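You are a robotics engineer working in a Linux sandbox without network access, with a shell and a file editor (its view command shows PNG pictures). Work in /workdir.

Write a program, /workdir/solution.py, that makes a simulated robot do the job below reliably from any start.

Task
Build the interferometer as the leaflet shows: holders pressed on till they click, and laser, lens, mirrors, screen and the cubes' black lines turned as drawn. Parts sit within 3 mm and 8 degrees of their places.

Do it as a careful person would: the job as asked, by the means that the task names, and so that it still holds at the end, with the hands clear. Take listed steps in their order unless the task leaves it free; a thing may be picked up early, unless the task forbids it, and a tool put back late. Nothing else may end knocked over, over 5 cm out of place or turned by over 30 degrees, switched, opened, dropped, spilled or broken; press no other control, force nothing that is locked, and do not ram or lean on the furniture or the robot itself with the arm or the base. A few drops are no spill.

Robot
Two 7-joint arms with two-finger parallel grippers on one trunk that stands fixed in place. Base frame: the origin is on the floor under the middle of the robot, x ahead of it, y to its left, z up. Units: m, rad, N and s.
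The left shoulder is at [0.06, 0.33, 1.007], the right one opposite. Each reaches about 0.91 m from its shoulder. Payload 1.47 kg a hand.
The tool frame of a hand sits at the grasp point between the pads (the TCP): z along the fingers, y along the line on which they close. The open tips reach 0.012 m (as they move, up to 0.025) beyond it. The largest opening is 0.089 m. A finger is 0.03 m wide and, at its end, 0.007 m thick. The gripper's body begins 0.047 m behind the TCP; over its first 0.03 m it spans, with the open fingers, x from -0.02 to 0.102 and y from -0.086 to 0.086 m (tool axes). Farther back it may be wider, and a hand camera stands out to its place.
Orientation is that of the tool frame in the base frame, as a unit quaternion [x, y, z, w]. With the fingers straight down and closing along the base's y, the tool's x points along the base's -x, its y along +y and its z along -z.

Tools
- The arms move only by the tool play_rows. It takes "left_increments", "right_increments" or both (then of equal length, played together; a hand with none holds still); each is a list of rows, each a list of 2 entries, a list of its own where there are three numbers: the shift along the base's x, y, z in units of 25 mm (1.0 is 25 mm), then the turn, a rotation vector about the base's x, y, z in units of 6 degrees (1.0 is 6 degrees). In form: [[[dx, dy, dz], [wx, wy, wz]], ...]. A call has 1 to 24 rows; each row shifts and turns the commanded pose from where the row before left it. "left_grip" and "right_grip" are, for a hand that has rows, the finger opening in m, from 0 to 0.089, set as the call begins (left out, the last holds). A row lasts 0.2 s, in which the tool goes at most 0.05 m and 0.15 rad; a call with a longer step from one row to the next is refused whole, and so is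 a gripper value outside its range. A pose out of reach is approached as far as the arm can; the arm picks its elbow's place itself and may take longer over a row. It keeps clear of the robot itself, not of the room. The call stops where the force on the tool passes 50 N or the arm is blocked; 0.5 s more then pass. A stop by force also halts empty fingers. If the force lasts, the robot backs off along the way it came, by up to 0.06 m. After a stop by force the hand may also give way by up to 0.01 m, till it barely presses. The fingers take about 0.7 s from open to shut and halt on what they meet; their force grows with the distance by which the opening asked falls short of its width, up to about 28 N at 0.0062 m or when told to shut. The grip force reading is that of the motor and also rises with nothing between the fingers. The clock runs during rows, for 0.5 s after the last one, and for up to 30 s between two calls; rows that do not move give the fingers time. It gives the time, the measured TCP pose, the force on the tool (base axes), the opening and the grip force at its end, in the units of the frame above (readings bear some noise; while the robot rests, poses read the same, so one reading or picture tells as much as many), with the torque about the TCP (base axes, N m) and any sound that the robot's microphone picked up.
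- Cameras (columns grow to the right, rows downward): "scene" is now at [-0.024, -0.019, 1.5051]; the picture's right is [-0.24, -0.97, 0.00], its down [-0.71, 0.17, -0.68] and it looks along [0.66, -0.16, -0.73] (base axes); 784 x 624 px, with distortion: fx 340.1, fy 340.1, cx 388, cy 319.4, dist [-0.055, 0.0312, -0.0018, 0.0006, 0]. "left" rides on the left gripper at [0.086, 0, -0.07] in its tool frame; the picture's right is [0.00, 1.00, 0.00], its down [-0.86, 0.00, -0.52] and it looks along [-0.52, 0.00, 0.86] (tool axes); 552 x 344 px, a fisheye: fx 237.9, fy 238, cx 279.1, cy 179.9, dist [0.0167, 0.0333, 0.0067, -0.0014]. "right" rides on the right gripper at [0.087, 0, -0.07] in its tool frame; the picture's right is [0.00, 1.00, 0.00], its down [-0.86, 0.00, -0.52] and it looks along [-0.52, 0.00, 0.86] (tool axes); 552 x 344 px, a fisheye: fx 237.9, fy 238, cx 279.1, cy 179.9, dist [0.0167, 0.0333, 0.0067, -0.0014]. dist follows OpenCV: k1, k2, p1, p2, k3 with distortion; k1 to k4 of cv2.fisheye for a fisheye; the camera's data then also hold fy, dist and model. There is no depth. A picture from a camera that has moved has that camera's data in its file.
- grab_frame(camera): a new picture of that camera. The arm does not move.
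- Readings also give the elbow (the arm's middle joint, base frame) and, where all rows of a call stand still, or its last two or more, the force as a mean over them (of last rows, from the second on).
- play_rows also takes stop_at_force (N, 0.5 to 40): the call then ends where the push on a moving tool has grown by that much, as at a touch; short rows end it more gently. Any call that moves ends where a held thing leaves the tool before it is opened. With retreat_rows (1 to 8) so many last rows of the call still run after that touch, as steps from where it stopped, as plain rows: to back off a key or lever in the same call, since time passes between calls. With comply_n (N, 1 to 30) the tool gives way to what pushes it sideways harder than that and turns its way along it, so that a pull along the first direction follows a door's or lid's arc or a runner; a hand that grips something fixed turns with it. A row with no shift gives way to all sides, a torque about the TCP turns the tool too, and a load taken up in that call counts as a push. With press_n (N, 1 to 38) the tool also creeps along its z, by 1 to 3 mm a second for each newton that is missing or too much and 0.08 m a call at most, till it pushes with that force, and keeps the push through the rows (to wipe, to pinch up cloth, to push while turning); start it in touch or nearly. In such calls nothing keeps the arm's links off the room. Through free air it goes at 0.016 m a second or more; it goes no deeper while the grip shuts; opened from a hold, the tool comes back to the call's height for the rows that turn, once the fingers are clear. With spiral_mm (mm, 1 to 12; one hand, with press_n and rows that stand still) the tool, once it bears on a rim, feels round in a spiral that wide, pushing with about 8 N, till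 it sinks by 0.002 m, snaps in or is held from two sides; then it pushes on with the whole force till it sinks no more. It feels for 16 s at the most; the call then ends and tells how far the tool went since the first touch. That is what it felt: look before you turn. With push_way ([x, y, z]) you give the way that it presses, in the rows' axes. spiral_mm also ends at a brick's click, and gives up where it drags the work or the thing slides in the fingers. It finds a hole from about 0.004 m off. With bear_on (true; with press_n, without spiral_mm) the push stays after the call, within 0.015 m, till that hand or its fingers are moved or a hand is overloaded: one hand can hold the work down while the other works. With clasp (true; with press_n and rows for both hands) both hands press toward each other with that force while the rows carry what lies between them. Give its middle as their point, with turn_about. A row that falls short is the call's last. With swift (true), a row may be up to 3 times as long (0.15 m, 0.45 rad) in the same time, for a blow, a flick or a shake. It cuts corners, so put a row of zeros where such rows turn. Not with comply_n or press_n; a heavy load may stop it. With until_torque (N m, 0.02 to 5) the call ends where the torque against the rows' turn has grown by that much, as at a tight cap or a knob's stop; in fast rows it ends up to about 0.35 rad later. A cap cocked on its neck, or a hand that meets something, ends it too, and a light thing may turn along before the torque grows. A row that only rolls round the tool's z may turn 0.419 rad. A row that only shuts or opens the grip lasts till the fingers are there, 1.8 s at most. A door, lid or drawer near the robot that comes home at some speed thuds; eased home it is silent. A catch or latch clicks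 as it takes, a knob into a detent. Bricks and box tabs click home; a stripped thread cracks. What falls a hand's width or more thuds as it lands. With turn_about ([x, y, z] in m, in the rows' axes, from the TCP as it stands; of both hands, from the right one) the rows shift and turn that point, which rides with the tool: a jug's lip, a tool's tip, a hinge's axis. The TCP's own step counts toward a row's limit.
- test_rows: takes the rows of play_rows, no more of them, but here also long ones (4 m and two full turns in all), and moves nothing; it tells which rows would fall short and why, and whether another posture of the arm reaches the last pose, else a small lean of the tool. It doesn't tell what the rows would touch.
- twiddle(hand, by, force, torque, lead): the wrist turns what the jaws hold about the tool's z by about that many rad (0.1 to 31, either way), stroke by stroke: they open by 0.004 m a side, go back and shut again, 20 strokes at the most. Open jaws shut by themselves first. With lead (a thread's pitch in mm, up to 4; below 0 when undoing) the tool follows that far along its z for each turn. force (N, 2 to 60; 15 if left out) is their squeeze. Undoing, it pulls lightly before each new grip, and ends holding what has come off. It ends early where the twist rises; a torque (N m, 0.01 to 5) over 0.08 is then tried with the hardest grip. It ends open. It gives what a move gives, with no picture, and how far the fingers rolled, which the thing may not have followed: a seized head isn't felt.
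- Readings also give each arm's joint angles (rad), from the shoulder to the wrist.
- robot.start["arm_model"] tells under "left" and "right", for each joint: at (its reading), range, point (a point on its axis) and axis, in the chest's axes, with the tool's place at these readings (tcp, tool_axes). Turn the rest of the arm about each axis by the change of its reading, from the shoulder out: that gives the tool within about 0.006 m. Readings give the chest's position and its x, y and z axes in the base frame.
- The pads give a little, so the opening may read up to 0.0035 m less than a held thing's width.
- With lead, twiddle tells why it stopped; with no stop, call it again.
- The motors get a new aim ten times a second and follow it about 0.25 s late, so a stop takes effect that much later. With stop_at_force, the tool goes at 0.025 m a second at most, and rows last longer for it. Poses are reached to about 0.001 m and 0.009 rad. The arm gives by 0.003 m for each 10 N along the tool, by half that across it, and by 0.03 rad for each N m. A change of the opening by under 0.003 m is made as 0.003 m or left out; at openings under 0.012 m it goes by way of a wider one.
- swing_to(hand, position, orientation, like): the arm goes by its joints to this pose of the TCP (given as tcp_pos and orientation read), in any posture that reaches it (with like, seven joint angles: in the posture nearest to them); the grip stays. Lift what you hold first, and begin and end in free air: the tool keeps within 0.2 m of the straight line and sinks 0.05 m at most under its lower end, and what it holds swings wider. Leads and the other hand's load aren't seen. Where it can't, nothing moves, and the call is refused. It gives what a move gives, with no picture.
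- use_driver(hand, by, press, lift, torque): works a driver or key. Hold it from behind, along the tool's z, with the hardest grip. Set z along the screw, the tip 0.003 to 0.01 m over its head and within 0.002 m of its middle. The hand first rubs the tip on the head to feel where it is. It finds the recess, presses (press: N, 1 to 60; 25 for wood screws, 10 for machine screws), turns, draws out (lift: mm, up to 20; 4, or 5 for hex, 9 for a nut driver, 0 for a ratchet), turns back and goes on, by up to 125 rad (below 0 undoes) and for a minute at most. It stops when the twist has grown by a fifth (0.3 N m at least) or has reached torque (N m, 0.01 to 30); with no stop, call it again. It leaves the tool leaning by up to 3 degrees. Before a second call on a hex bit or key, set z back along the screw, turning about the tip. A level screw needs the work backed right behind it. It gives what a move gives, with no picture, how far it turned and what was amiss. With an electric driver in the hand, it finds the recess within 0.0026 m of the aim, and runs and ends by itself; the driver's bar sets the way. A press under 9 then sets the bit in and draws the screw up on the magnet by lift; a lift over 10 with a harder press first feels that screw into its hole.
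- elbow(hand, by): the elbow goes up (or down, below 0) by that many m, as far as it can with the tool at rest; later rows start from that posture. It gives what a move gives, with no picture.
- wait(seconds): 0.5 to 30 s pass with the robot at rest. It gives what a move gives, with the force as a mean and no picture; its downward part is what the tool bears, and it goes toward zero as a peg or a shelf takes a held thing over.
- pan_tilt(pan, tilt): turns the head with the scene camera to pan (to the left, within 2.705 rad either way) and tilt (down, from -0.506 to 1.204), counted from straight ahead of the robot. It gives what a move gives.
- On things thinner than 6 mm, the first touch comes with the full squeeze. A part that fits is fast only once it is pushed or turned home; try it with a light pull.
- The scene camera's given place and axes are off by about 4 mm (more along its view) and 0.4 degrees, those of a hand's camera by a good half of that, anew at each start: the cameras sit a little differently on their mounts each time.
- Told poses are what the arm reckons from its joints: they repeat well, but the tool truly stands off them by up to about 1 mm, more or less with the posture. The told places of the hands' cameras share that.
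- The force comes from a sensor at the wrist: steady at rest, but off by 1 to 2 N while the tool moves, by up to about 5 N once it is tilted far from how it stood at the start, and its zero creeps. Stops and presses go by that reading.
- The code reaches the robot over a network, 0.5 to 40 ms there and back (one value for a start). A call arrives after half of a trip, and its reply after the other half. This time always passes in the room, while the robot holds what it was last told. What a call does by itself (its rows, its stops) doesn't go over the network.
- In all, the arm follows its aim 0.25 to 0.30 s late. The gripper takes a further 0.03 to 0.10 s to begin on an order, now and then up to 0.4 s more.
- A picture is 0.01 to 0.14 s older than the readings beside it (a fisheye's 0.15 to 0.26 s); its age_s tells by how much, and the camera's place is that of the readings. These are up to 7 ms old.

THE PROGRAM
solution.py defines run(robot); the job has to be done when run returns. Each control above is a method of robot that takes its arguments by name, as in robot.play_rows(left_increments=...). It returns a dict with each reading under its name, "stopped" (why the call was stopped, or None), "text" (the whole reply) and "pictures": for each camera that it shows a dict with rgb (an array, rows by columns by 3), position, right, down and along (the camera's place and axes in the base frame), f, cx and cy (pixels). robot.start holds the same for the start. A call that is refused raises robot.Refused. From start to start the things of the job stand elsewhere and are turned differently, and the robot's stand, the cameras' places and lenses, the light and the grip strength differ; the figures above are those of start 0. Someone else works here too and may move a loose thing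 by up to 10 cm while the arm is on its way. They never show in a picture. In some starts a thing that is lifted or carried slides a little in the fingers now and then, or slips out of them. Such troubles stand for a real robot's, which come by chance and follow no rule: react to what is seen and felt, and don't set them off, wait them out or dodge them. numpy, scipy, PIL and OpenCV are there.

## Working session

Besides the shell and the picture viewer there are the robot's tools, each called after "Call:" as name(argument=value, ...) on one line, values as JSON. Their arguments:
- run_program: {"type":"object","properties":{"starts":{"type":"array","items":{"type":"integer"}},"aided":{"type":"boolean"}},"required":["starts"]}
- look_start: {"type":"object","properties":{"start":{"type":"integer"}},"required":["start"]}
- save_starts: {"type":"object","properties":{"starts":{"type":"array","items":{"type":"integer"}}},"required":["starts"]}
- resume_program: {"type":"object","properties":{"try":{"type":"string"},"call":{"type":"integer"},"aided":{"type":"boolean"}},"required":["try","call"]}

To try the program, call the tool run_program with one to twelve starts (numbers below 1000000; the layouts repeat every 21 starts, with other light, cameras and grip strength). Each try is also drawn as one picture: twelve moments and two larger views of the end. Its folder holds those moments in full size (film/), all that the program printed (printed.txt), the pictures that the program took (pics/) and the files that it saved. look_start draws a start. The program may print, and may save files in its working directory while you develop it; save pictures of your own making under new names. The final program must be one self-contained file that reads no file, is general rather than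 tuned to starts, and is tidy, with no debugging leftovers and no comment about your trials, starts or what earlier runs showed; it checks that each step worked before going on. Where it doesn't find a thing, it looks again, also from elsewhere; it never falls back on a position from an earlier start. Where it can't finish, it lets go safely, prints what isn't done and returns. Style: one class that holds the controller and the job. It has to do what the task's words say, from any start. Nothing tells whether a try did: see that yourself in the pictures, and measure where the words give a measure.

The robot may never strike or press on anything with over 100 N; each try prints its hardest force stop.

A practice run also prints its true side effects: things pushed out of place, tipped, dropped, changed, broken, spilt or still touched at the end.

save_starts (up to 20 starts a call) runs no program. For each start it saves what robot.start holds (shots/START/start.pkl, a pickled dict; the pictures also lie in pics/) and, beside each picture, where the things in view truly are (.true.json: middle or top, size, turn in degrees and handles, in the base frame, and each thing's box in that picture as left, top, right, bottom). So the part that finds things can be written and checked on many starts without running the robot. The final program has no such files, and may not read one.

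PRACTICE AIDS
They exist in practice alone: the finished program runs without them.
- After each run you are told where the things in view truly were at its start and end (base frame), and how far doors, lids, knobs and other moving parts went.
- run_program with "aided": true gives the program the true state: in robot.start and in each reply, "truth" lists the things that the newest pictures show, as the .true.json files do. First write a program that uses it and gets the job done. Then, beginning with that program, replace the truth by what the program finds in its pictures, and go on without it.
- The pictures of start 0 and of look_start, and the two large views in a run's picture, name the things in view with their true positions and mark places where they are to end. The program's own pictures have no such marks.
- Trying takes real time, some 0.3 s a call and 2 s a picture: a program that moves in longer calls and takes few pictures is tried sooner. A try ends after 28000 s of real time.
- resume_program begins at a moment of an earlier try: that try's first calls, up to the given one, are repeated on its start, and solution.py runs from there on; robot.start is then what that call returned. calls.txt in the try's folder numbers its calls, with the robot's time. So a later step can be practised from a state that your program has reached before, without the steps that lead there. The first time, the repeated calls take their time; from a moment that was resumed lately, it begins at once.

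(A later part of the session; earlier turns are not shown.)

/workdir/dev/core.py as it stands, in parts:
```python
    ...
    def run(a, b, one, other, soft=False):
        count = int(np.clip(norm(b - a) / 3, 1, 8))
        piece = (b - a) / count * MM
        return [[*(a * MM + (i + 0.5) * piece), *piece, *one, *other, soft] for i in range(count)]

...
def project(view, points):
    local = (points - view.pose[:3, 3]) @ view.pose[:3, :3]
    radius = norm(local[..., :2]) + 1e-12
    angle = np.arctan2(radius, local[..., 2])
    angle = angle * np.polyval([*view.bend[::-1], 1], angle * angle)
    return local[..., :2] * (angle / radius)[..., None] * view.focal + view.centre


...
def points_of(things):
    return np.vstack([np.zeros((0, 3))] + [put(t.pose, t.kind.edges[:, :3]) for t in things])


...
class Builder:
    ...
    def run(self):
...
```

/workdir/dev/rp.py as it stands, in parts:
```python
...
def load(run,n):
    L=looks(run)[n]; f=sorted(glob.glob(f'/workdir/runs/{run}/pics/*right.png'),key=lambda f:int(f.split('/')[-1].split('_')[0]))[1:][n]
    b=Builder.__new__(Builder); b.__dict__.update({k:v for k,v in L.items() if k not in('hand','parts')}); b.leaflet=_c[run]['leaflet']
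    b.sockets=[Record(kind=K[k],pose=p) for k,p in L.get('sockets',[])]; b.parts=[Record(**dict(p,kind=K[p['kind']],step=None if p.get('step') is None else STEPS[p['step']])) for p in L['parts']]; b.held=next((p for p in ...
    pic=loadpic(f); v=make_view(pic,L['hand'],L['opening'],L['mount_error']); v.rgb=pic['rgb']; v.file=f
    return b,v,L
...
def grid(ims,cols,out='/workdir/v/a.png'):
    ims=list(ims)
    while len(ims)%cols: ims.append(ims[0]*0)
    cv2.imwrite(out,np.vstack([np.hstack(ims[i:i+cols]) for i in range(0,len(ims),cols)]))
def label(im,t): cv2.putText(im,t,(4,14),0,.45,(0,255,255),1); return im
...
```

Call:
run_program(starts=[26,33,34,35], aided=true)

```text
start 26: the program ran to its end; ended at 525 s after 265 calls; force stops 1, the hardest at 50 N; side effects: none; picture: runs/012_start26/film.png
truly, at the start (base frame, m): breadboard middle [0.671, -0.311, 0.752], turned -103.0 degrees; laser cradle middle [0.717, -0.004, 0.773], turned -98.0 degrees; lens post middle [0.705, -0.093, 0.785], turned -98.0 degrees; cube table middle [0.563, -0.074, 0.773], turned -98.0 degrees; kinematic mount middle [0.644, -0.085, 0.783], turned -98.0 degrees; kinematic mount middle [0.656, 0.004, 0.783], turned -98.0 degrees; cube table middle [0.777, -0.103, 0.773], turned -98.0 degrees; screen clip middle [0.575, 0.015, 0.775], turned -98.0 degrees; laser module middle [0.485, -0.361, 0.752], turned -99.0 degrees; beam splitter cube middle [0.516, -0.145, 0.752], turned -106.0 degrees; mirror slide middle [0.503, -0.639, 0.763], turned -98.0 degrees; beam splitter cube middle [0.517, -0.278, 0.752], turned -107.0 degrees; mirror slide middle [0.568, -0.647, 0.763], turned -98.0 degrees; viewing screen middle [0.632, -0.656, 0.77],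 turned -98.0 degrees; click-on post holder middle [0.515, -0.491, 0.761], turned -116.0 degrees; click-on post holder middle [0.568, -0.509, 0.761], turned -93.0 degrees
truly, at the end (base frame, m): breadboard middle [0.671, -0.311, 0.752], turned -103.0 degrees; laser cradle middle [0.621, -0.184, 0.797], turned -103.0 degrees; lens post middle [0.605, -0.258, 0.809], turned -13.0 degrees; cube table middle [0.588, -0.33, 0.797], turned -13.0 degrees; kinematic mount middle [0.661, -0.046, 0.757], turned 171.0 degrees; kinematic mount middle [0.669, -0.342, 0.807], turned -57.0 degrees; cube table middle [0.644, -0.42, 0.797], turned -13.0 degrees; screen clip middle [0.718, -0.437, 0.799], turned -103.0 degrees; laser module middle [0.485, -0.361, 0.752], turned -99.0 degrees; beam splitter cube middle [0.516, -0.145, 0.752], turned -106.0 degrees; mirror slide middle [0.503, -0.639, 0.763], turned -98.0 degrees; beam splitter cube middle [0.517, -0.278, 0.752], turned -107.0 degrees; mirror slide middle [0.568, -0.647, 0.763], turned -98.0 degrees; viewing screen middle [0.632, -0.656, 0.77], turned -98.0 degrees; click-on post holder middle [0.605, -0.257, 0.778], turned -97.0 degrees; click-on post holder middle [0.571, -0.403, 0.778], turned -70.0 degrees
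the screen clip for the screen: it does not go home
the screen clip for the screen: it cannot be put in as it is held
the screen clip for the screen: it does not go home
the kinematic mount for the near mirror: stopped in row 6 (right hand): the held thing left the tool; the commanded pose is now the measured one
the kinematic mount for the near mirror: none was found that can be taken
the kinematic mount for the near mirror: none was found that can be taken
the kinematic mount for the near mirror: none was found that can be taken
the kinematic mount for the near mirror: none was found that can be taken
the kinematic mount for the near mirror: none was found that can be taken
the kinematic mount for the near mirror: none was found that can be taken
the kinematic mount for the near mirror: none was found that can be taken
the kinematic mount for the near mirror: none was found that can be taken
the kinematic mount for the near mirror: none was found that can be taken
the kinematic mount for the near mirror: none was found that can be taken
the kinematic mount for the near mirror: none was found that can be taken
not done: the kinematic mount for the near mirror
not done: the beam splitter cube for the second cube
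not done: the beam splitter cube for the first cube
not done: the laser for the laser
not done: the screen for the screen
not done: the mirror slide for the far mirror
not done: the mirror slide for the near mirror
real 945 s, cpu 153 s, calls 265

start 33: the program ran to its end; ended at 452 s after 153 calls; force stops 1, the hardest at 50 N; side effects: none; picture: runs/012_start33/film.png
truly, at the start (base frame, m): breadboard middle [0.665, -0.341, 0.752], turned -109.0 degrees; laser cradle middle [0.725, -0.036, 0.773], turned -101.0 degrees; lens post middle [0.709, -0.124, 0.785], turned -101.0 degrees; cube table middle [0.567, -0.098, 0.773], turned -101.0 degrees; kinematic mount middle [0.648, -0.113, 0.783], turned -101.0 degrees; kinematic mount middle [0.664, -0.024, 0.783], turned -101.0 degrees; cube table middle [0.779, -0.137, 0.773], turned -101.0 degrees; screen clip middle [0.584, -0.009, 0.775], turned -101.0 degrees; laser module middle [0.491, -0.375, 0.752], turned -108.0 degrees; beam splitter cube middle [0.508, -0.227, 0.752], turned -77.0 degrees; mirror slide middle [0.478, -0.658, 0.763], turned -101.0 degrees; beam splitter cube middle [0.493, -0.309, 0.752], turned -115.0 degrees; mirror slide middle [0.541, -0.67, 0.763], turned -101.0 degrees; viewing screen middle [0.605, -0.682, 0.77], turned -101.0 degrees; click-on post holder middle [0.461, -0.477, 0.761], turned -90.0 degrees; click-on post holder middle [0.523, -0.528, 0.761], turned -117.0 degrees
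truly, at the end (base frame, m): breadboard middle [0.665, -0.341, 0.752], turned -109.0 degrees; laser cradle middle [0.725, -0.036, 0.773], turned -101.0 degrees; lens post middle [0.709, -0.124, 0.785], turned -101.0 degrees; cube table middle [0.567, -0.098, 0.773], turned -101.0 degrees; kinematic mount middle [0.648, -0.113, 0.783], turned -101.0 degrees; kinematic mount middle [0.664, -0.024, 0.783], turned -101.0 degrees; cube table middle [0.779, -0.137, 0.773], turned -101.0 degrees; screen clip middle [0.584, -0.009, 0.775], turned -101.0 degrees; laser module middle [0.491, -0.375, 0.752], turned -108.0 degrees; beam splitter cube middle [0.508, -0.227, 0.752], turned -77.0 degrees; mirror slide middle [0.478, -0.658, 0.763], turned -101.0 degrees; beam splitter cube middle [0.493, -0.309, 0.752], turned -115.0 degrees; mirror slide middle [0.541, -0.67, 0.763], turned -101.0 degrees; viewing screen middle [0.605, -0.682, 0.77], turned -101.0 degrees; click-on post holder middle [0.58, -0.351, 0.778], turned -61.0 degrees; click-on post holder middle [0.651, -0.376, 0.778], turned -82.0 degrees
the holder for the second cube: stopped in row 6 (right hand): the held thing left the tool; the commanded pose is now the measured one
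the holder for the second cube: stopped in row 5 (right hand): the held thing left the tool; the commanded pose is now the measured one
the holder for the lens: none was found that can be taken
the holder for the lens: none was found that can be taken
the holder for the lens: none was found that can be taken
the holder for the lens: none was found that can be taken
the holder for the lens: none was found that can be taken
the holder for the lens: none was found that can be taken
the holder for the lens: none was found that can be taken
the holder for the lens: none was found that can be taken
the holder for the lens: none was found that can be taken
the holder for the lens: none was found that can be taken
the holder for the lens: none was found that can be taken
the holder for the lens: none was found that can be taken
not done: the holder for the lens
not done: the holder for the laser
not done: the lens post for the lens
not done: the laser cradle for the laser
not done: the screen clip for the screen
not done: the cube table for the second cube
not done: the cube table for the first cube
not done: the kinematic mount for the far mirror
not done: the kinematic mount for the near mirror
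not done: the beam splitter cube for the second cube
not done: the beam splitter cube for the first cube
not done: the laser for the laser
not done: the screen for the screen
not done: the mirror slide for the far mirror
not done: the mirror slide for the near mirror
real 742 s, cpu 247 s, calls 153

start 34: the program ran to its end; ended at 434 s after 177 calls; force stops 0; side effects: none; picture: runs/012_start34/film.png
truly, at the start (base frame, m): breadboard middle [0.748, -0.202, 0.752], turned -94.0 degrees; laser cradle middle [0.728, 0.093, 0.773], turned -91.0 degrees; lens post middle [0.727, 0.003, 0.785], turned -91.0 degrees; cube table middle [0.583, 0.005, 0.773], turned -91.0 degrees; kinematic mount middle [0.665, 0.004, 0.783], turned -91.0 degrees; kinematic mount middle [0.666, 0.094, 0.783], turned -91.0 degrees; cube table middle [0.799, 0.003, 0.773], turned -91.0 degrees; screen clip middle [0.584, 0.095, 0.775], turned -91.0 degrees; laser module middle [0.585, -0.308, 0.752], turned -92.0 degrees; beam splitter cube middle [0.569, -0.117, 0.752], turned -82.0 degrees; mirror slide middle [0.593, -0.562, 0.763], turned -91.0 degrees; beam splitter cube middle [0.539, -0.218, 0.752], turned -95.0 degrees; mirror slide middle [0.658, -0.563, 0.763], turned -91.0 degrees; viewing screen middle [0.723, -0.564, 0.77], turned -91.0 degrees; click-on post holder middle [0.58, -0.405, 0.761], turned -75.0 degrees; click-on post holder middle [0.644, -0.405, 0.761], turned -85.0 degrees
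truly, at the end (base frame, m): breadboard middle [0.748, -0.202, 0.752], turned -94.0 degrees; laser cradle middle [0.728, 0.093, 0.773], turned -91.0 degrees; lens post middle [0.727, 0.003, 0.785], turned -91.0 degrees; cube table middle [0.583, 0.005, 0.773], turned -91.0 degrees; kinematic mount middle [0.665, 0.004, 0.783], turned -91.0 degrees; kinematic mount middle [0.666, 0.094, 0.783], turned -91.0 degrees; cube table middle [0.799, 0.003, 0.773], turned -91.0 degrees; screen clip middle [0.584, 0.095, 0.775], turned -91.0 degrees; laser module middle [0.585, -0.308, 0.752], turned -92.0 degrees; beam splitter cube middle [0.569, -0.117, 0.752], turned -82.0 degrees; mirror slide middle [0.593, -0.562, 0.763], turned -91.0 degrees; beam splitter cube middle [0.539, -0.218, 0.752], turned -95.0 degrees; mirror slide middle [0.658, -0.563, 0.763], turned -91.0 degrees; viewing screen middle [0.723, -0.564, 0.77], turned -91.0 degrees; click-on post holder middle [0.668, -0.234, 0.779], turned -47.0 degrees; click-on post holder middle [0.619, -0.371, 0.754], turned -129.0 degrees
the holder for the near mirror: stopped in row 6 (right hand): the held thing left the tool; the commanded pose is now the measured one
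the holder for the laser: stopped in row 6 (right hand): the held thing left the tool; the commanded pose is now the measured one
the holder for the laser: the grip is not as wide as the part
the holder for the laser: none was found that can be taken
the holder for the laser: none was found that can be taken
the holder for the laser: none was found that can be taken
the holder for the laser: none was found that can be taken
the holder for the laser: none was found that can be taken
the holder for the laser: none was found that can be taken
the holder for the laser: none was found that can be taken
the holder for the laser: none was found that can be taken
the holder for the laser: none was found that can be taken
not done: the holder for the laser
not done: the lens post for the lens
not done: the laser cradle for the laser
not done: the screen clip for the screen
not done: the cube table for the second cube
not done: the cube table for the first cube
not done: the kinematic mount for the far mirror
not done: the kinematic mount for the near mirror
not done: the beam splitter cube for the second cube
not done: the beam splitter cube for the first cube
not done: the laser for the laser
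not done: the screen for the screen
not done: the mirror slide for the far mirror
not done: the mirror slide for the near mirror
real 748 s, cpu 212 s, calls 177

start 35: the program ran to its end; ended at 785 s after 407 calls; force stops 0; side effects: none; picture: runs/012_start35/film.png
truly, at the start (base frame, m): breadboard middle [0.742, -0.25, 0.752], turned -98.0 degrees; laser cradle middle [0.737, 0.058, 0.773], turned -93.0 degrees; lens post middle [0.732, -0.032, 0.785], turned -93.0 degrees; cube table middle [0.588, -0.024, 0.773], turned -93.0 degrees; kinematic mount middle [0.67, -0.028, 0.783], turned -93.0 degrees; kinematic mount middle [0.675, 0.061, 0.783], turned -93.0 degrees; cube table middle [0.804, -0.036, 0.773], turned -93.0 degrees; screen clip middle [0.593, 0.066, 0.775], turned -93.0 degrees; laser module middle [0.547, -0.288, 0.752], turned -125.0 degrees; beam splitter cube middle [0.557, -0.082, 0.752], turned -71.0 degrees; mirror slide middle [0.57, -0.591, 0.763], turned -93.0 degrees; beam splitter cube middle [0.584, -0.228, 0.752], turned -97.0 degrees; mirror slide middle [0.635, -0.594, 0.763], turned -93.0 degrees; viewing screen middle [0.7, -0.598, 0.77], turned -93.0 degrees; click-on post holder middle [0.543, -0.424, 0.761], turned -67.0 degrees; click-on post holder middle [0.606, -0.435, 0.761], turned -82.0 degrees
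truly, at the end (base frame, m): breadboard middle [0.742, -0.25, 0.752], turned -98.0 degrees; laser cradle middle [0.68, -0.128, 0.797], turned -98.0 degrees; lens post middle [0.67, -0.202, 0.809], turned -8.0 degrees; cube table middle [0.661, -0.277, 0.797], turned -7.0 degrees; kinematic mount middle [0.742, -0.281, 0.807], turned -52.0 degrees; kinematic mount middle [0.643, -0.356, 0.807], turned 127.0 degrees; cube table middle [0.725, -0.36, 0.797], turned -7.0 degrees; screen clip middle [0.799, -0.371, 0.799], turned -98.0 degrees; laser module middle [0.679, -0.133, 0.832], turned -98.0 degrees; beam splitter cube middle [0.725, -0.36, 0.832], turned -97.0 degrees; mirror slide middle [0.589, -0.699, 0.758], turned 0.0 degrees; beam splitter cube middle [0.661, -0.276, 0.832], turned 83.0 degrees; mirror slide middle [0.552, -0.48, 0.758], turned -60.0 degrees; viewing screen middle [0.797, -0.37, 0.845], turned -98.0 degrees; click-on post holder middle [0.68, -0.128, 0.778], turned -40.0 degrees; click-on post holder middle [0.66, -0.277, 0.778], turned -55.0 degrees
the screen clip for the screen: it does not go home
the kinematic mount for the far mirror: it does not go home
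the kinematic mount for the far mirror: it does not go home
the kinematic mount for the near mirror: it does not go home
the mirror slide for the far mirror: it does not go home
the mirror slide for the far mirror: it cannot be put in as it is held
the mirror slide for the far mirror: it cannot be put in as it is held
the mirror slide for the far mirror: it cannot be put in as it is held
the mirror slide for the far mirror: it cannot be put in as it is held
the mirror slide for the far mirror: it cannot be put in as it is held
the mirror slide for the far mirror: it keeps moving
the mirror slide for the far mirror: it keeps moving
the mirror slide for the far mirror: it keeps moving
not done: the mirror slide for the far mirror
not done: the mirror slide for the near mirror
real 1400 s, cpu 130 s, calls 407
```

```bash
cd /workdir && python3 dev/brief.py 012_start26 012_start33 012_start34 012_start35 | cut -c1-420 | awk '!s[$0]++'
```

```text
#### 012_start26
 BOARD(-5,-0,-0) SURVEY
holder@screen A.70 L8 .61 .63 P[-0.8:-1 -0.8:-0 4.5:0T 4.6:8 6.5:14 7.8:20 13.0:21S]
holder@second A.66 L0 .61 .63 P[4.8:-0T 5.6:8 7.4:15 13.9:15S]
holder@farmir A.68 L0 .63 .64 P[5.5:0T 5.5:10 7.8:15 11.0:20 14.4:24S]
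holder@nearmi A.67 L0 .66 .67 P[4.8:0T 6.4:9 8.0:17 14.2:16S]
holder@firstc A.63 L0 .67 .66 P[4.0:0T 5.0:9 6.7:16 10.0:22 13.4:26S]
holder@lens A.67 L0 .65 .65 P[4.6:-0T 5.3:9 6.7:16 10.3:20 13.4:0S]
holder@laser A.67 L0 .65 .67 P[-0.9:-0 4.2:-0T 5.0:8 5.1:19 7.8:24 12.4:24S]
lenspos@lens A.69 L2 .53 .52 S.72 P[6.5:-0T 34.1:8] C.61
lasercr@laser A.80 L15 .76 .76 S.68 P[34.8:0T] C.80
screenc@screen A.81 L0 .60 .61 S.70 .55 .56 G(-0.2,0.2|8.7) P[7.6:-1T 7.2:-0T] !! it does not go home
screenc@screen !! it cannot be put in as it is held
screenc@screen PUT_AWAY SET_DOWN .60 .68 .67 .67 P[6.1:0T 6.0:0T] !! it does not go home !! it does not go home
screenc@screen PUT_AWAY SET_DOWN .49 .67 G(0.2,-0.2|-9.3) P[15.7:-0T 35.4:5]
screenc@screen A.79 L0 .25 .60 G(0.0,6.7|-0.0) S.68 P[35.8:0T] C.69
cubetab@second A.84 L20 .77 .77 S.64 P[35.4:0T] C.78
cubetab@firstc A.85 L0 .58 .58 S.72 P[0.1:-0 35.1:0T] C.80
kinemat@farmir A.65 L0 .61 .63 S.70 P[36.6:0T] C.66
kinemat@nearmi A.63 L0 !! stopped in row 6 (right hand): the held thing left the tool
kinemat@nearmi any.48 any.49 found 0.49 at [675 -40 761] up [0.96 0.00 0.29] !! none was found that can be taken
kinemat@nearmi !! none was found that can be taken
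#265 t525
#### 012_start33
 BOARD(9,-3,-0) BOARD(-9,-4,-0) BOARD(2,7,0) SURVEY
holder@screen A.64 L5 .58 .57 P[4.4:-0T 4.4:9 6.7:14 8.7:18 13.0:21S]
holder@second A.62 L0 !! stopped in row 6 (right hand): the held thing left the tool
holder@second any.47 any.60 found 0.60 at [603 -508 753] up [-1.00 0.00 -0.08] fi.67 L8 !! stopped in row 5 (right hand): the held thing left the tool
holder@second any.51 any.61 found 0.61 at [603 -508 753] up [-1.00 -0.00 -0.08] fi.67 L0 .61 .63 P[8.0:-3T 8.0:6 9.5:14 12.9:18S]
holder@farmir A.66 L0 .60 .61 P[5.8:-0T 5.9:8 7.8:15 10.3:22 14.1:0S]
holder@nearmi A.71 L0 .63 .60 P[6.0:-1T 6.4:9 9.2:16 10.9:25 14.4:24S]
holder@firstc A.65 L0 .60 .60 P[6.3:-4T 6.3:8 7.6:17 13.1:18S]
holder@lens A.55(-0.5,1.1,6.8|-0.4) A.35(-0.6,-2.5,7.8|-0.6) !! none was found that can be taken
holder@lens !! none was found that can be taken
#153 t452
#### 012_start34
 BOARD(-2,-8,0) BOARD(-6,7,-0) BOARD(7,-0,0) SURVEY
holder@screen A.75 L20 .68 .68 P[4.9:1T 5.1:7 5.3:13 8.0:17 8.9:23 14.2:24S]
holder@second A.65 L0 .62 .63 P[4.8:1T 4.9:8 7.0:14 9.0:18 13.7:20S]
holder@farmir A.63 L2 .56 .59 P[6.9:-1T 6.9:7 8.5:13 12.1:15S]
holder@nearmi A.68 L0 !! stopped in row 6 (right hand): the held thing left the tool
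holder@nearmi any.57 any.65 found 0.65 at [691 -419 753] up [-1.00 0.00 -0.08] fi.63 L0 .62 .65 P[7.4:-2T 7.5:7 8.3:14 12.0:18S]
holder@firstc A.66 L0 .61 .60 P[5.3:-1T 5.8:9 7.7:15 13.7:14S]
holder@lens A.65 L0 .64 .64 P[5.2:-0T 5.3:8 6.6:15 9.6:21 10.7:29 14.2:28S]
holder@laser A.68 L1 STOPOVER [570 -440 755] up [-1.00 0.00 -0.08] SET_DOWN .64 .63 P[9.7:1T]
holder@laser A.60 L30 STOPOVER [570 -740 740] up [0.00 0.00 1.00] SET_DOWN !! stopped in row 6 (right hand): the held thing left the tool
holder@laser any.62 any.65 found 0.65 at [620 -371 753] up [-1.00 0.00 -0.08] fi.68 L29 STOPOVER [573 -429 755] up [-1.00 0.00 -0.08] !! the grip is not as wide as the part
holder@laser !! none was found that can be taken
#177 t434
#### 012_start35
 SURVEY
holder@screen A.71 L13 .61 .63 P[6.6:0T 6.8:7 10.0:10 13.8:13S]
holder@second A.66 L0 .62 .65 P[5.0:-0T 5.3:8 6.6:14 7.4:21 13.5:20S]
holder@farmir A.67 L0 .62 .65 P[6.2:0T 6.4:8 9.7:13 13.8:15S]
holder@nearmi A.64 L0 .62 .63 P[4.9:-0T 5.1:8 6.9:15 10.7:19 13.7:24S]
holder@firstc A.69 L0 .62 .64 P[5.4:0T 5.7:10 7.7:15 9.9:20 14.1:23S]
holder@lens A.66 L0 .66 .65 P[0.5:-1 5.7:-0T 6.5:7 8.1:15 13.4:16S]
holder@laser A.68 L0 .66 .66 P[0.0:-0 6.1:-1T 6.2:7 8.5:13 12.8:16S]
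lenspos@lens A.64 L15 .56 .56 S.70 P[33.9:0T] C.58
lasercr@laser A.80 L28 .78 .78 S.72 P[0.0:-1 0.8:-0 36.4:0T] C.78
screenc@screen A.77 L15 .63 .63 S.65 .63 .68 G(-0.1,0.1|-2.2) P[8.3:-0T 8.2:-0T] !! it does not go home
screenc@screen .60 .61 S.65 P[37.1:3] C.69
cubetab@second A.82 L32 .73 .83 S.00(-3.5,0.5,-0.0|0.0) P[8.2:-0T 35.8:3] C.76
cubetab@firstc A.81 L0 .49 .55 S.70 P[35.3:0T] C.80
kinemat@farmir A.52 L13 .58 .60 S.64 .57 .57 P[8.4:0T 8.9:-0T] !! it does not go home
kinemat@farmir .61 .60 S.65 .63 .64 P[8.0:0T 8.5:-0T] !! it does not go home
kinemat@farmir PUT_AWAY SET_DOWN .51 .51 P[35.6:0T]
kinemat@farmir A.59 L5 .61 .62 G(-1.5,0.4|-1.1) S.64 P[-1.3:-1 0.0:-1 8.4:-1T 35.7:3] C.60(-0.1,0.6,-1.6|0.7)
kinemat@nearmi A.71(-0.6,1.8,-0.4|0.6) L0 .59 .59 S.65 .62 .62 P[7.0:-0T 7.4:-1T] !! it does not go home
kinemat@nearmi .59 .59 S.65 P[7.4:-1T 35.1:5] C.63(-0.0,1.7,-0.8|-0.1)
beamspl@second A.74 L0 .71 .71 S.76 P[8.9:0T] C.75
beamspl@firstc A.81 L2 .66 .65 S.76 P[9.5:0T] C.72
laser@laser A.78 L0 .32 .32 S.79 P[10.4:5] C.74
screen@screen A.63 L13 .68 .64 S.66 P[0.1:-0 0.9:-0 14.9:4] C.71(0.3,4.0,0.7|1.4) C.62(-0.0,3.8,-1.1|0.1)
mirrors@farmir A.67 A.24(-0.0,-6.2,-0.1|-1.0) L0 .47 .64 G(-1.0,6.3|-0.2) S.67 P[0.0:-0 0.4:-1 17.0:-1] !! it does not go home
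mirrors@farmir !! it cannot be put in as it is held
mirrors@farmir PUT_AWAY SET_DOWN .47 .78 G(-0.4,-5.8|-2.8) P[13.6:5]
mirrors@farmir A.80(0.5,2.5,-0.3|-0.2) A.25(-0.4,-2.5,-0.3|-0.3) L0 !! it cannot be put in as it is held
mirrors@farmir PUT_AWAY SET_DOWN .55 .67 G(-1.0,-0.1|-3.7) P[12.9:-0T]
mirrors@farmir A.68 A.38(5.1,1.2,0.0|1.7) L2 !! it cannot be put in as it is held
mirrors@farmir PUT_AWAY SET_DOWN .22 .23 P[12.4:0T]
mirrors@farmir A.26(-0.5,-0.1,-0.1|10.8) A.37(0.3,1.4,-0.2|15.6) A.24(0.4,-6.6,0.1|11.0) A.76(0.9,2.4,-0.2|-16.0) A.30(-0.4,-2.0,-0.2|14.1) A.39(0.4,2.0,-0.2|12.4) A.24(-0.7,-1.6,-0.3|-12.6) A.76(0.7,1.6,-0.3|-12.4) !! it keeps moving
mirrors@farmir A.29(-0.5,-1.5,-0.2|15.4) A.38(0.5,1.6,-0.2|13.0) A.25(-0.9,-1.4,-0.2|-13.7) A.77(0.9,1.3,-0.3|-13.5) A.30(-0.8,-1.2,-0.1|14.9) A.49(0.9,2.1,-0.2|-12.9) A.25(1.0,-8.7,-0.1|12.5) A.76(0.6,1.4,-0.2|14.2) !! it keeps moving
mirrors@farmir A.29(-0.5,-0.1,-0.0|14.3) A.37(0.4,-2.0,0.0|-0.0) A.23(0.5,-4.1,-0.0|7.3) A.85(0.5,-2.6,-0.2|-0.9) A.29(-0.5,0.4,0.1|15.5) A.39(0.5,-0.3,-0.0|14.5) A.24(0.6,-6.0,0.0|10.0) A.78(0.5,0.2,-0.2|-15.0) !! it keeps moving
#407 t785
```

```bash
cd /workdir && grep -n -A32 "== holder@laser" runs/012_start34/log.txt | sed -n '1,112p' | grep -v "board (" | cut -c1-175 | grep -v "^[0-9]*-  #[0-9]* t[0-9]* [12][0-9] " | tail -62; grep -n -A14 -m1 "== holder@lens" runs/012_start33/log.txt | cut -c1-170
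```

```text
277-- approach
278-- find
280-  #151 look 31
282-  #153 look 32
285-  #155 look 33
287-    anyhow 0.62 at [620 -371 753] up [-1.00 -0.00 -0.08]
288-  #156 t371 6 [615.4 -321.3 867.4] e [-0.0 0.1 0.1] F [0.3 -0.4 0.1] M [0.04 0.05 -0.01] w88.7    
289-  #157 look 34
292-  #159 look 35
295-  #161 look 36
296-    anyhow 0.65 at [620 -371 753] up [-1.00 0.00 -0.08]
297-    found 0.65 at [620 -371 753] up [-1.00 0.00 -0.08]
299-  #163 look 37
301-    locate holder 0.68 (-0.4 0.3 -0.9 | 0.2 0.1 0.0)
302-    plan lean 29 width 25.0 cost 11.0 STOPOVER [573 -429 755] up [-1.00 0.00 -0.08]
303-- take
305-  #165 t395 3 [617.3 -375.5 773.6] e [-0.3 0.3 0.1] F [0.3 0.2 0.3] M [-0.07 0.04 0.03] w31.3    
306-  #166 t397 3 [617.4 -375.5 773.8] e [-0.2 0.3 0.3] F [0.2 0.3 1.0] M [-0.08 -0.02 0.02] w38.4    
307-!! ['holder@laser', 'take'] the grip is not as wide as the part
308-- recover
--
310:== holder@laser
311-- approach
312-!! ['holder@laser', 'approach'] none was found that can be taken
313-- recover
314-  #168 t403 2 [617.6 -375.6 874.5] e [0.0 0.2 -0.1] F [0.2 0.0 0.2] M [-0.03 0.04 0.01] w38.4    
315:== holder@laser
316-- approach
317-!! ['holder@laser', 'approach'] none was found that can be taken
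318-- recover
319-  #169 t407 2 [617.6 -375.6 874.5] e [0.0 0.2 -0.1] F [0.2 -0.1 0.1] M [-0.02 0.05 0.01] w38.4    
320:== holder@laser
321-- approach
322-!! ['holder@laser', 'approach'] none was found that can be taken
323-- recover
324-  #170 t410 2 [617.6 -375.6 874.5] e [0.0 0.2 -0.1] F [0.4 -0.2 0.1] M [0.00 0.06 0.02] w38.4    
325:== holder@laser
326-- approach
327-!! ['holder@laser', 'approach'] none was found that can be taken
328-- recover
329-  #171 t414 2 [617.6 -375.6 874.5] e [0.0 0.2 -0.1] F [0.1 -0.1 0.3] M [-0.02 0.02 0.01] w38.4    
330:== holder@laser
331-- approach
332-!! ['holder@laser', 'approach'] none was found that can be taken
333-- recover
334-  #172 t418 2 [617.6 -375.6 874.5] e [0.0 0.2 -0.1] F [0.1 -0.1 0.3] M [-0.02 0.02 0.00] w38.4    
335:== holder@laser
336-- approach
337-!! ['holder@laser', 'approach'] none was found that can be taken
338-- recover
339-  #173 t422 2 [617.6 -375.6 874.5] e [0.0 0.2 -0.1] F [0.2 0.0 0.1] M [-0.02 0.04 0.01] w38.4    
340:== holder@laser
341-- approach
342-!! ['holder@laser', 'approach'] none was found that can be taken
343-- recover
344-  #174 t425 2 [617.6 -375.6 874.5] e [0.0 0.2 -0.1] F [0.2 0.1 0.3] M [-0.04 0.02 0.02] w38.4    
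345:== holder@laser
346-- approach
347-!! ['holder@laser', 'approach'] none was found that can be taken
348-- recover
349-  #175 t429 2 [617.6 -375.6 874.5] e [0.0 0.2 -0.1] F [0.1 0.0 0.1] M [-0.02 0.04 0.01] w38.4    
350:== holder@laser
251:== holder@lens
252-- approach
253-  #137 t368 19 [603.3 -520.0 821.9] e [-0.4 -0.4 0.3] F [-0.2 -0.4 0.4] M [0.03 -0.04 -0.04] w38.7    
254-  #138 look 33
255-    board (-0.7 0.2 -0.5 | -0.0 0.0 -0.1)
256-    locate holder 0.55 (-0.5 1.1 6.8 | -4.9 0.0 -0.4)
257-  #139 t386 11 [598.6 -512.4 821.8] e [-0.2 -0.5 0.0] F [-0.1 -0.6 0.6] M [0.04 -0.02 -0.01] w38.7    
258-  #140 look 34
259-    board (-0.0 -0.3 0.1 | -0.0 -0.0 -0.0)
260-    locate holder 0.35 (-0.6 -2.5 7.8 | -7.7 0.0 -0.6)
261-!! ['holder@lens', 'approach'] none was found that can be taken
262-- recover
263-  #141 t393 6 [598.5 -511.9 874.4] e [-0.2 0.2 0.3] F [-0.1 -0.4 0.4] M [0.03 -0.02 -0.02] w38.7    
264-== holder@lens
265-- approach
```

```bash
cd /workdir/dev && export OMP_NUM_THREADS=1 OPENBLAS_NUM_THREADS=1 && grep -n "look\|==\|left the\|anyhow" ../runs/012_start33/log.txt | sed -n '12,40p' | cut -c1-150 | tr '\n' ';' | sed 's/  */ /g'; cat > t23.py <<'EOF'
from rp import *
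def full(run,n,draw=True):
    b,v,L=load(run,n); im=(255*(v.rgb/255.)**.7).astype(np.uint8)[:,:,::-1].copy()
    if draw:
        for p in b.parts:
            if p is b.held: continue
            for q in project(v,points_of([p])[::6]): cv2.circle(im,tuple(np.int32(q)),0,(0,255,255),-1)
    return label(im,f'{run[4:]} {n} {L["step"]} {L["phase"]}')
if __name__=='__main__':
    grid([full('012_start'+a.split(':')[0] if len(a.split(':')[0])<5 else a.split(':')[0],int(a.split(':')[1])) for a in sys.argv[1:]],2)
EOF
python3 t23.py 33:12 33:19 33:21 33:33 34:35 34:37
```

```text
48: #29 look 10;64:== holder@second cube;67: #40 look 11;75: #43 t107 15 [634.1 -537.3 872.6] e [8.2 -90.7 54.2] F [-0.1 -0.2 -0.2] M [0.05 -0.03 0.00] w14.8 stopped in row 6 (right hand): the held thing l;76:!! ['holder@second cube', 'carry'] stopped in row 6 (right hand): the held thing left the tool; the commanded pose is now the measured one;79:== holder@second cube;83: #46 look 12;86: #48 look 13;89: #50 look 14;91: anyhow 0.47 at [603 -509 753] up [-1.00 0.00 -0.08];93: #52 look 15;96: #54 look 16;99: #56 look 17;101: anyhow 0.60 at [603 -508 753] up [-1.00 0.00 -0.08];105: #59 look 18;113: #62 t156 24 [579.7 -530.1 873.0] e [-45.0 -83.9 52.7] F [-0.1 -0.4 -0.2] M [0.06 -0.02 -0.01] w15.1 stopped in row 5 (right hand): the held thi;114:!! ['holder@second cube', 'carry'] stopped in row 5 (right hand): the held thing left the tool; the commanded pose is now the measured one;117:== holder@second cube;121: #65 look 19;124: #67 look 20;127: #69 look 21;129: anyhow 0.51 at [603 -509 753] up [-1.00 -0.00 -0.08];131: #71 look 22;134: #73 look 23;137: #75 look 24;139: anyhow 0.61 at [603 -508 753] up [-1.00 -0.00 -0.08];142: #77 look 25;151: #81 look 26;168:== holder@far mirror;
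```

View /workdir/v/a.png

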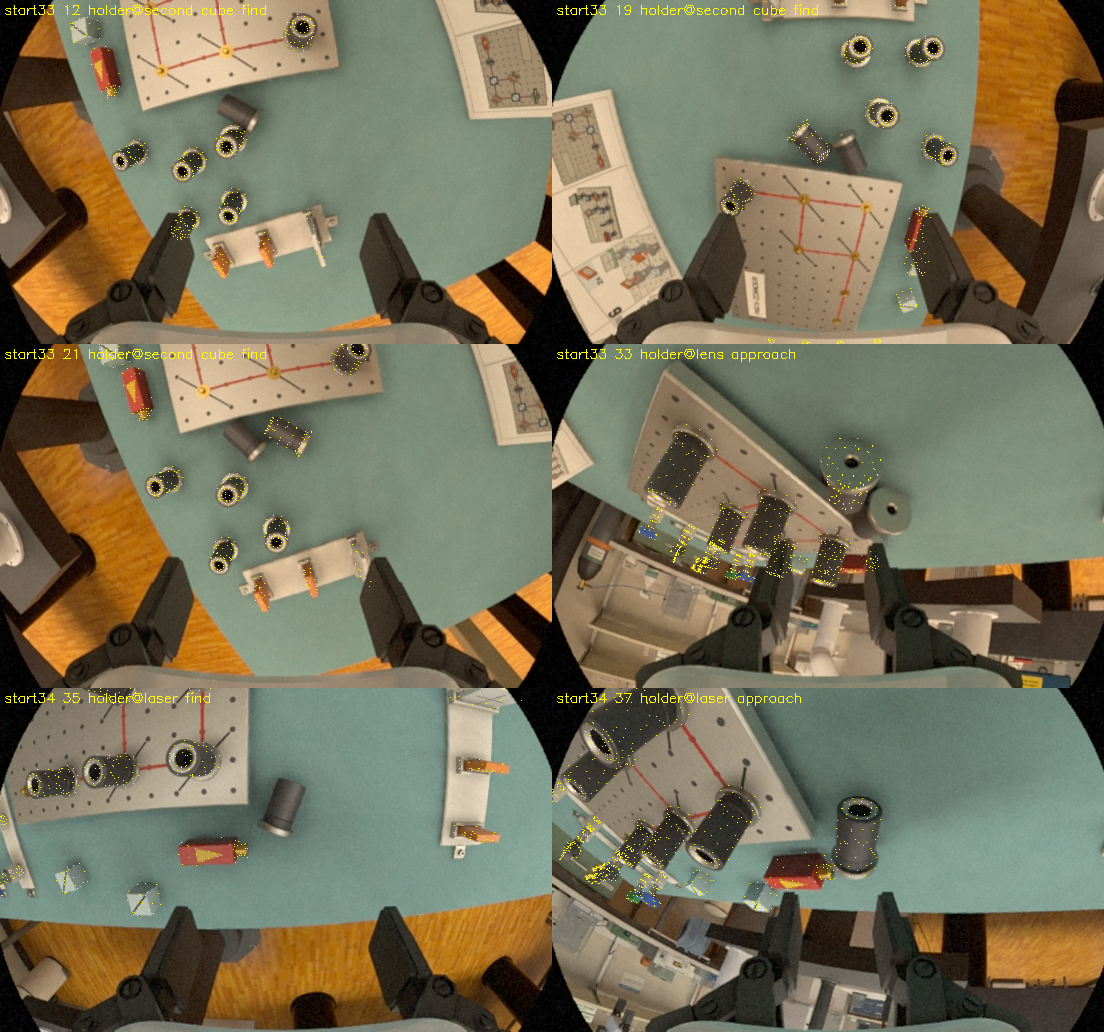

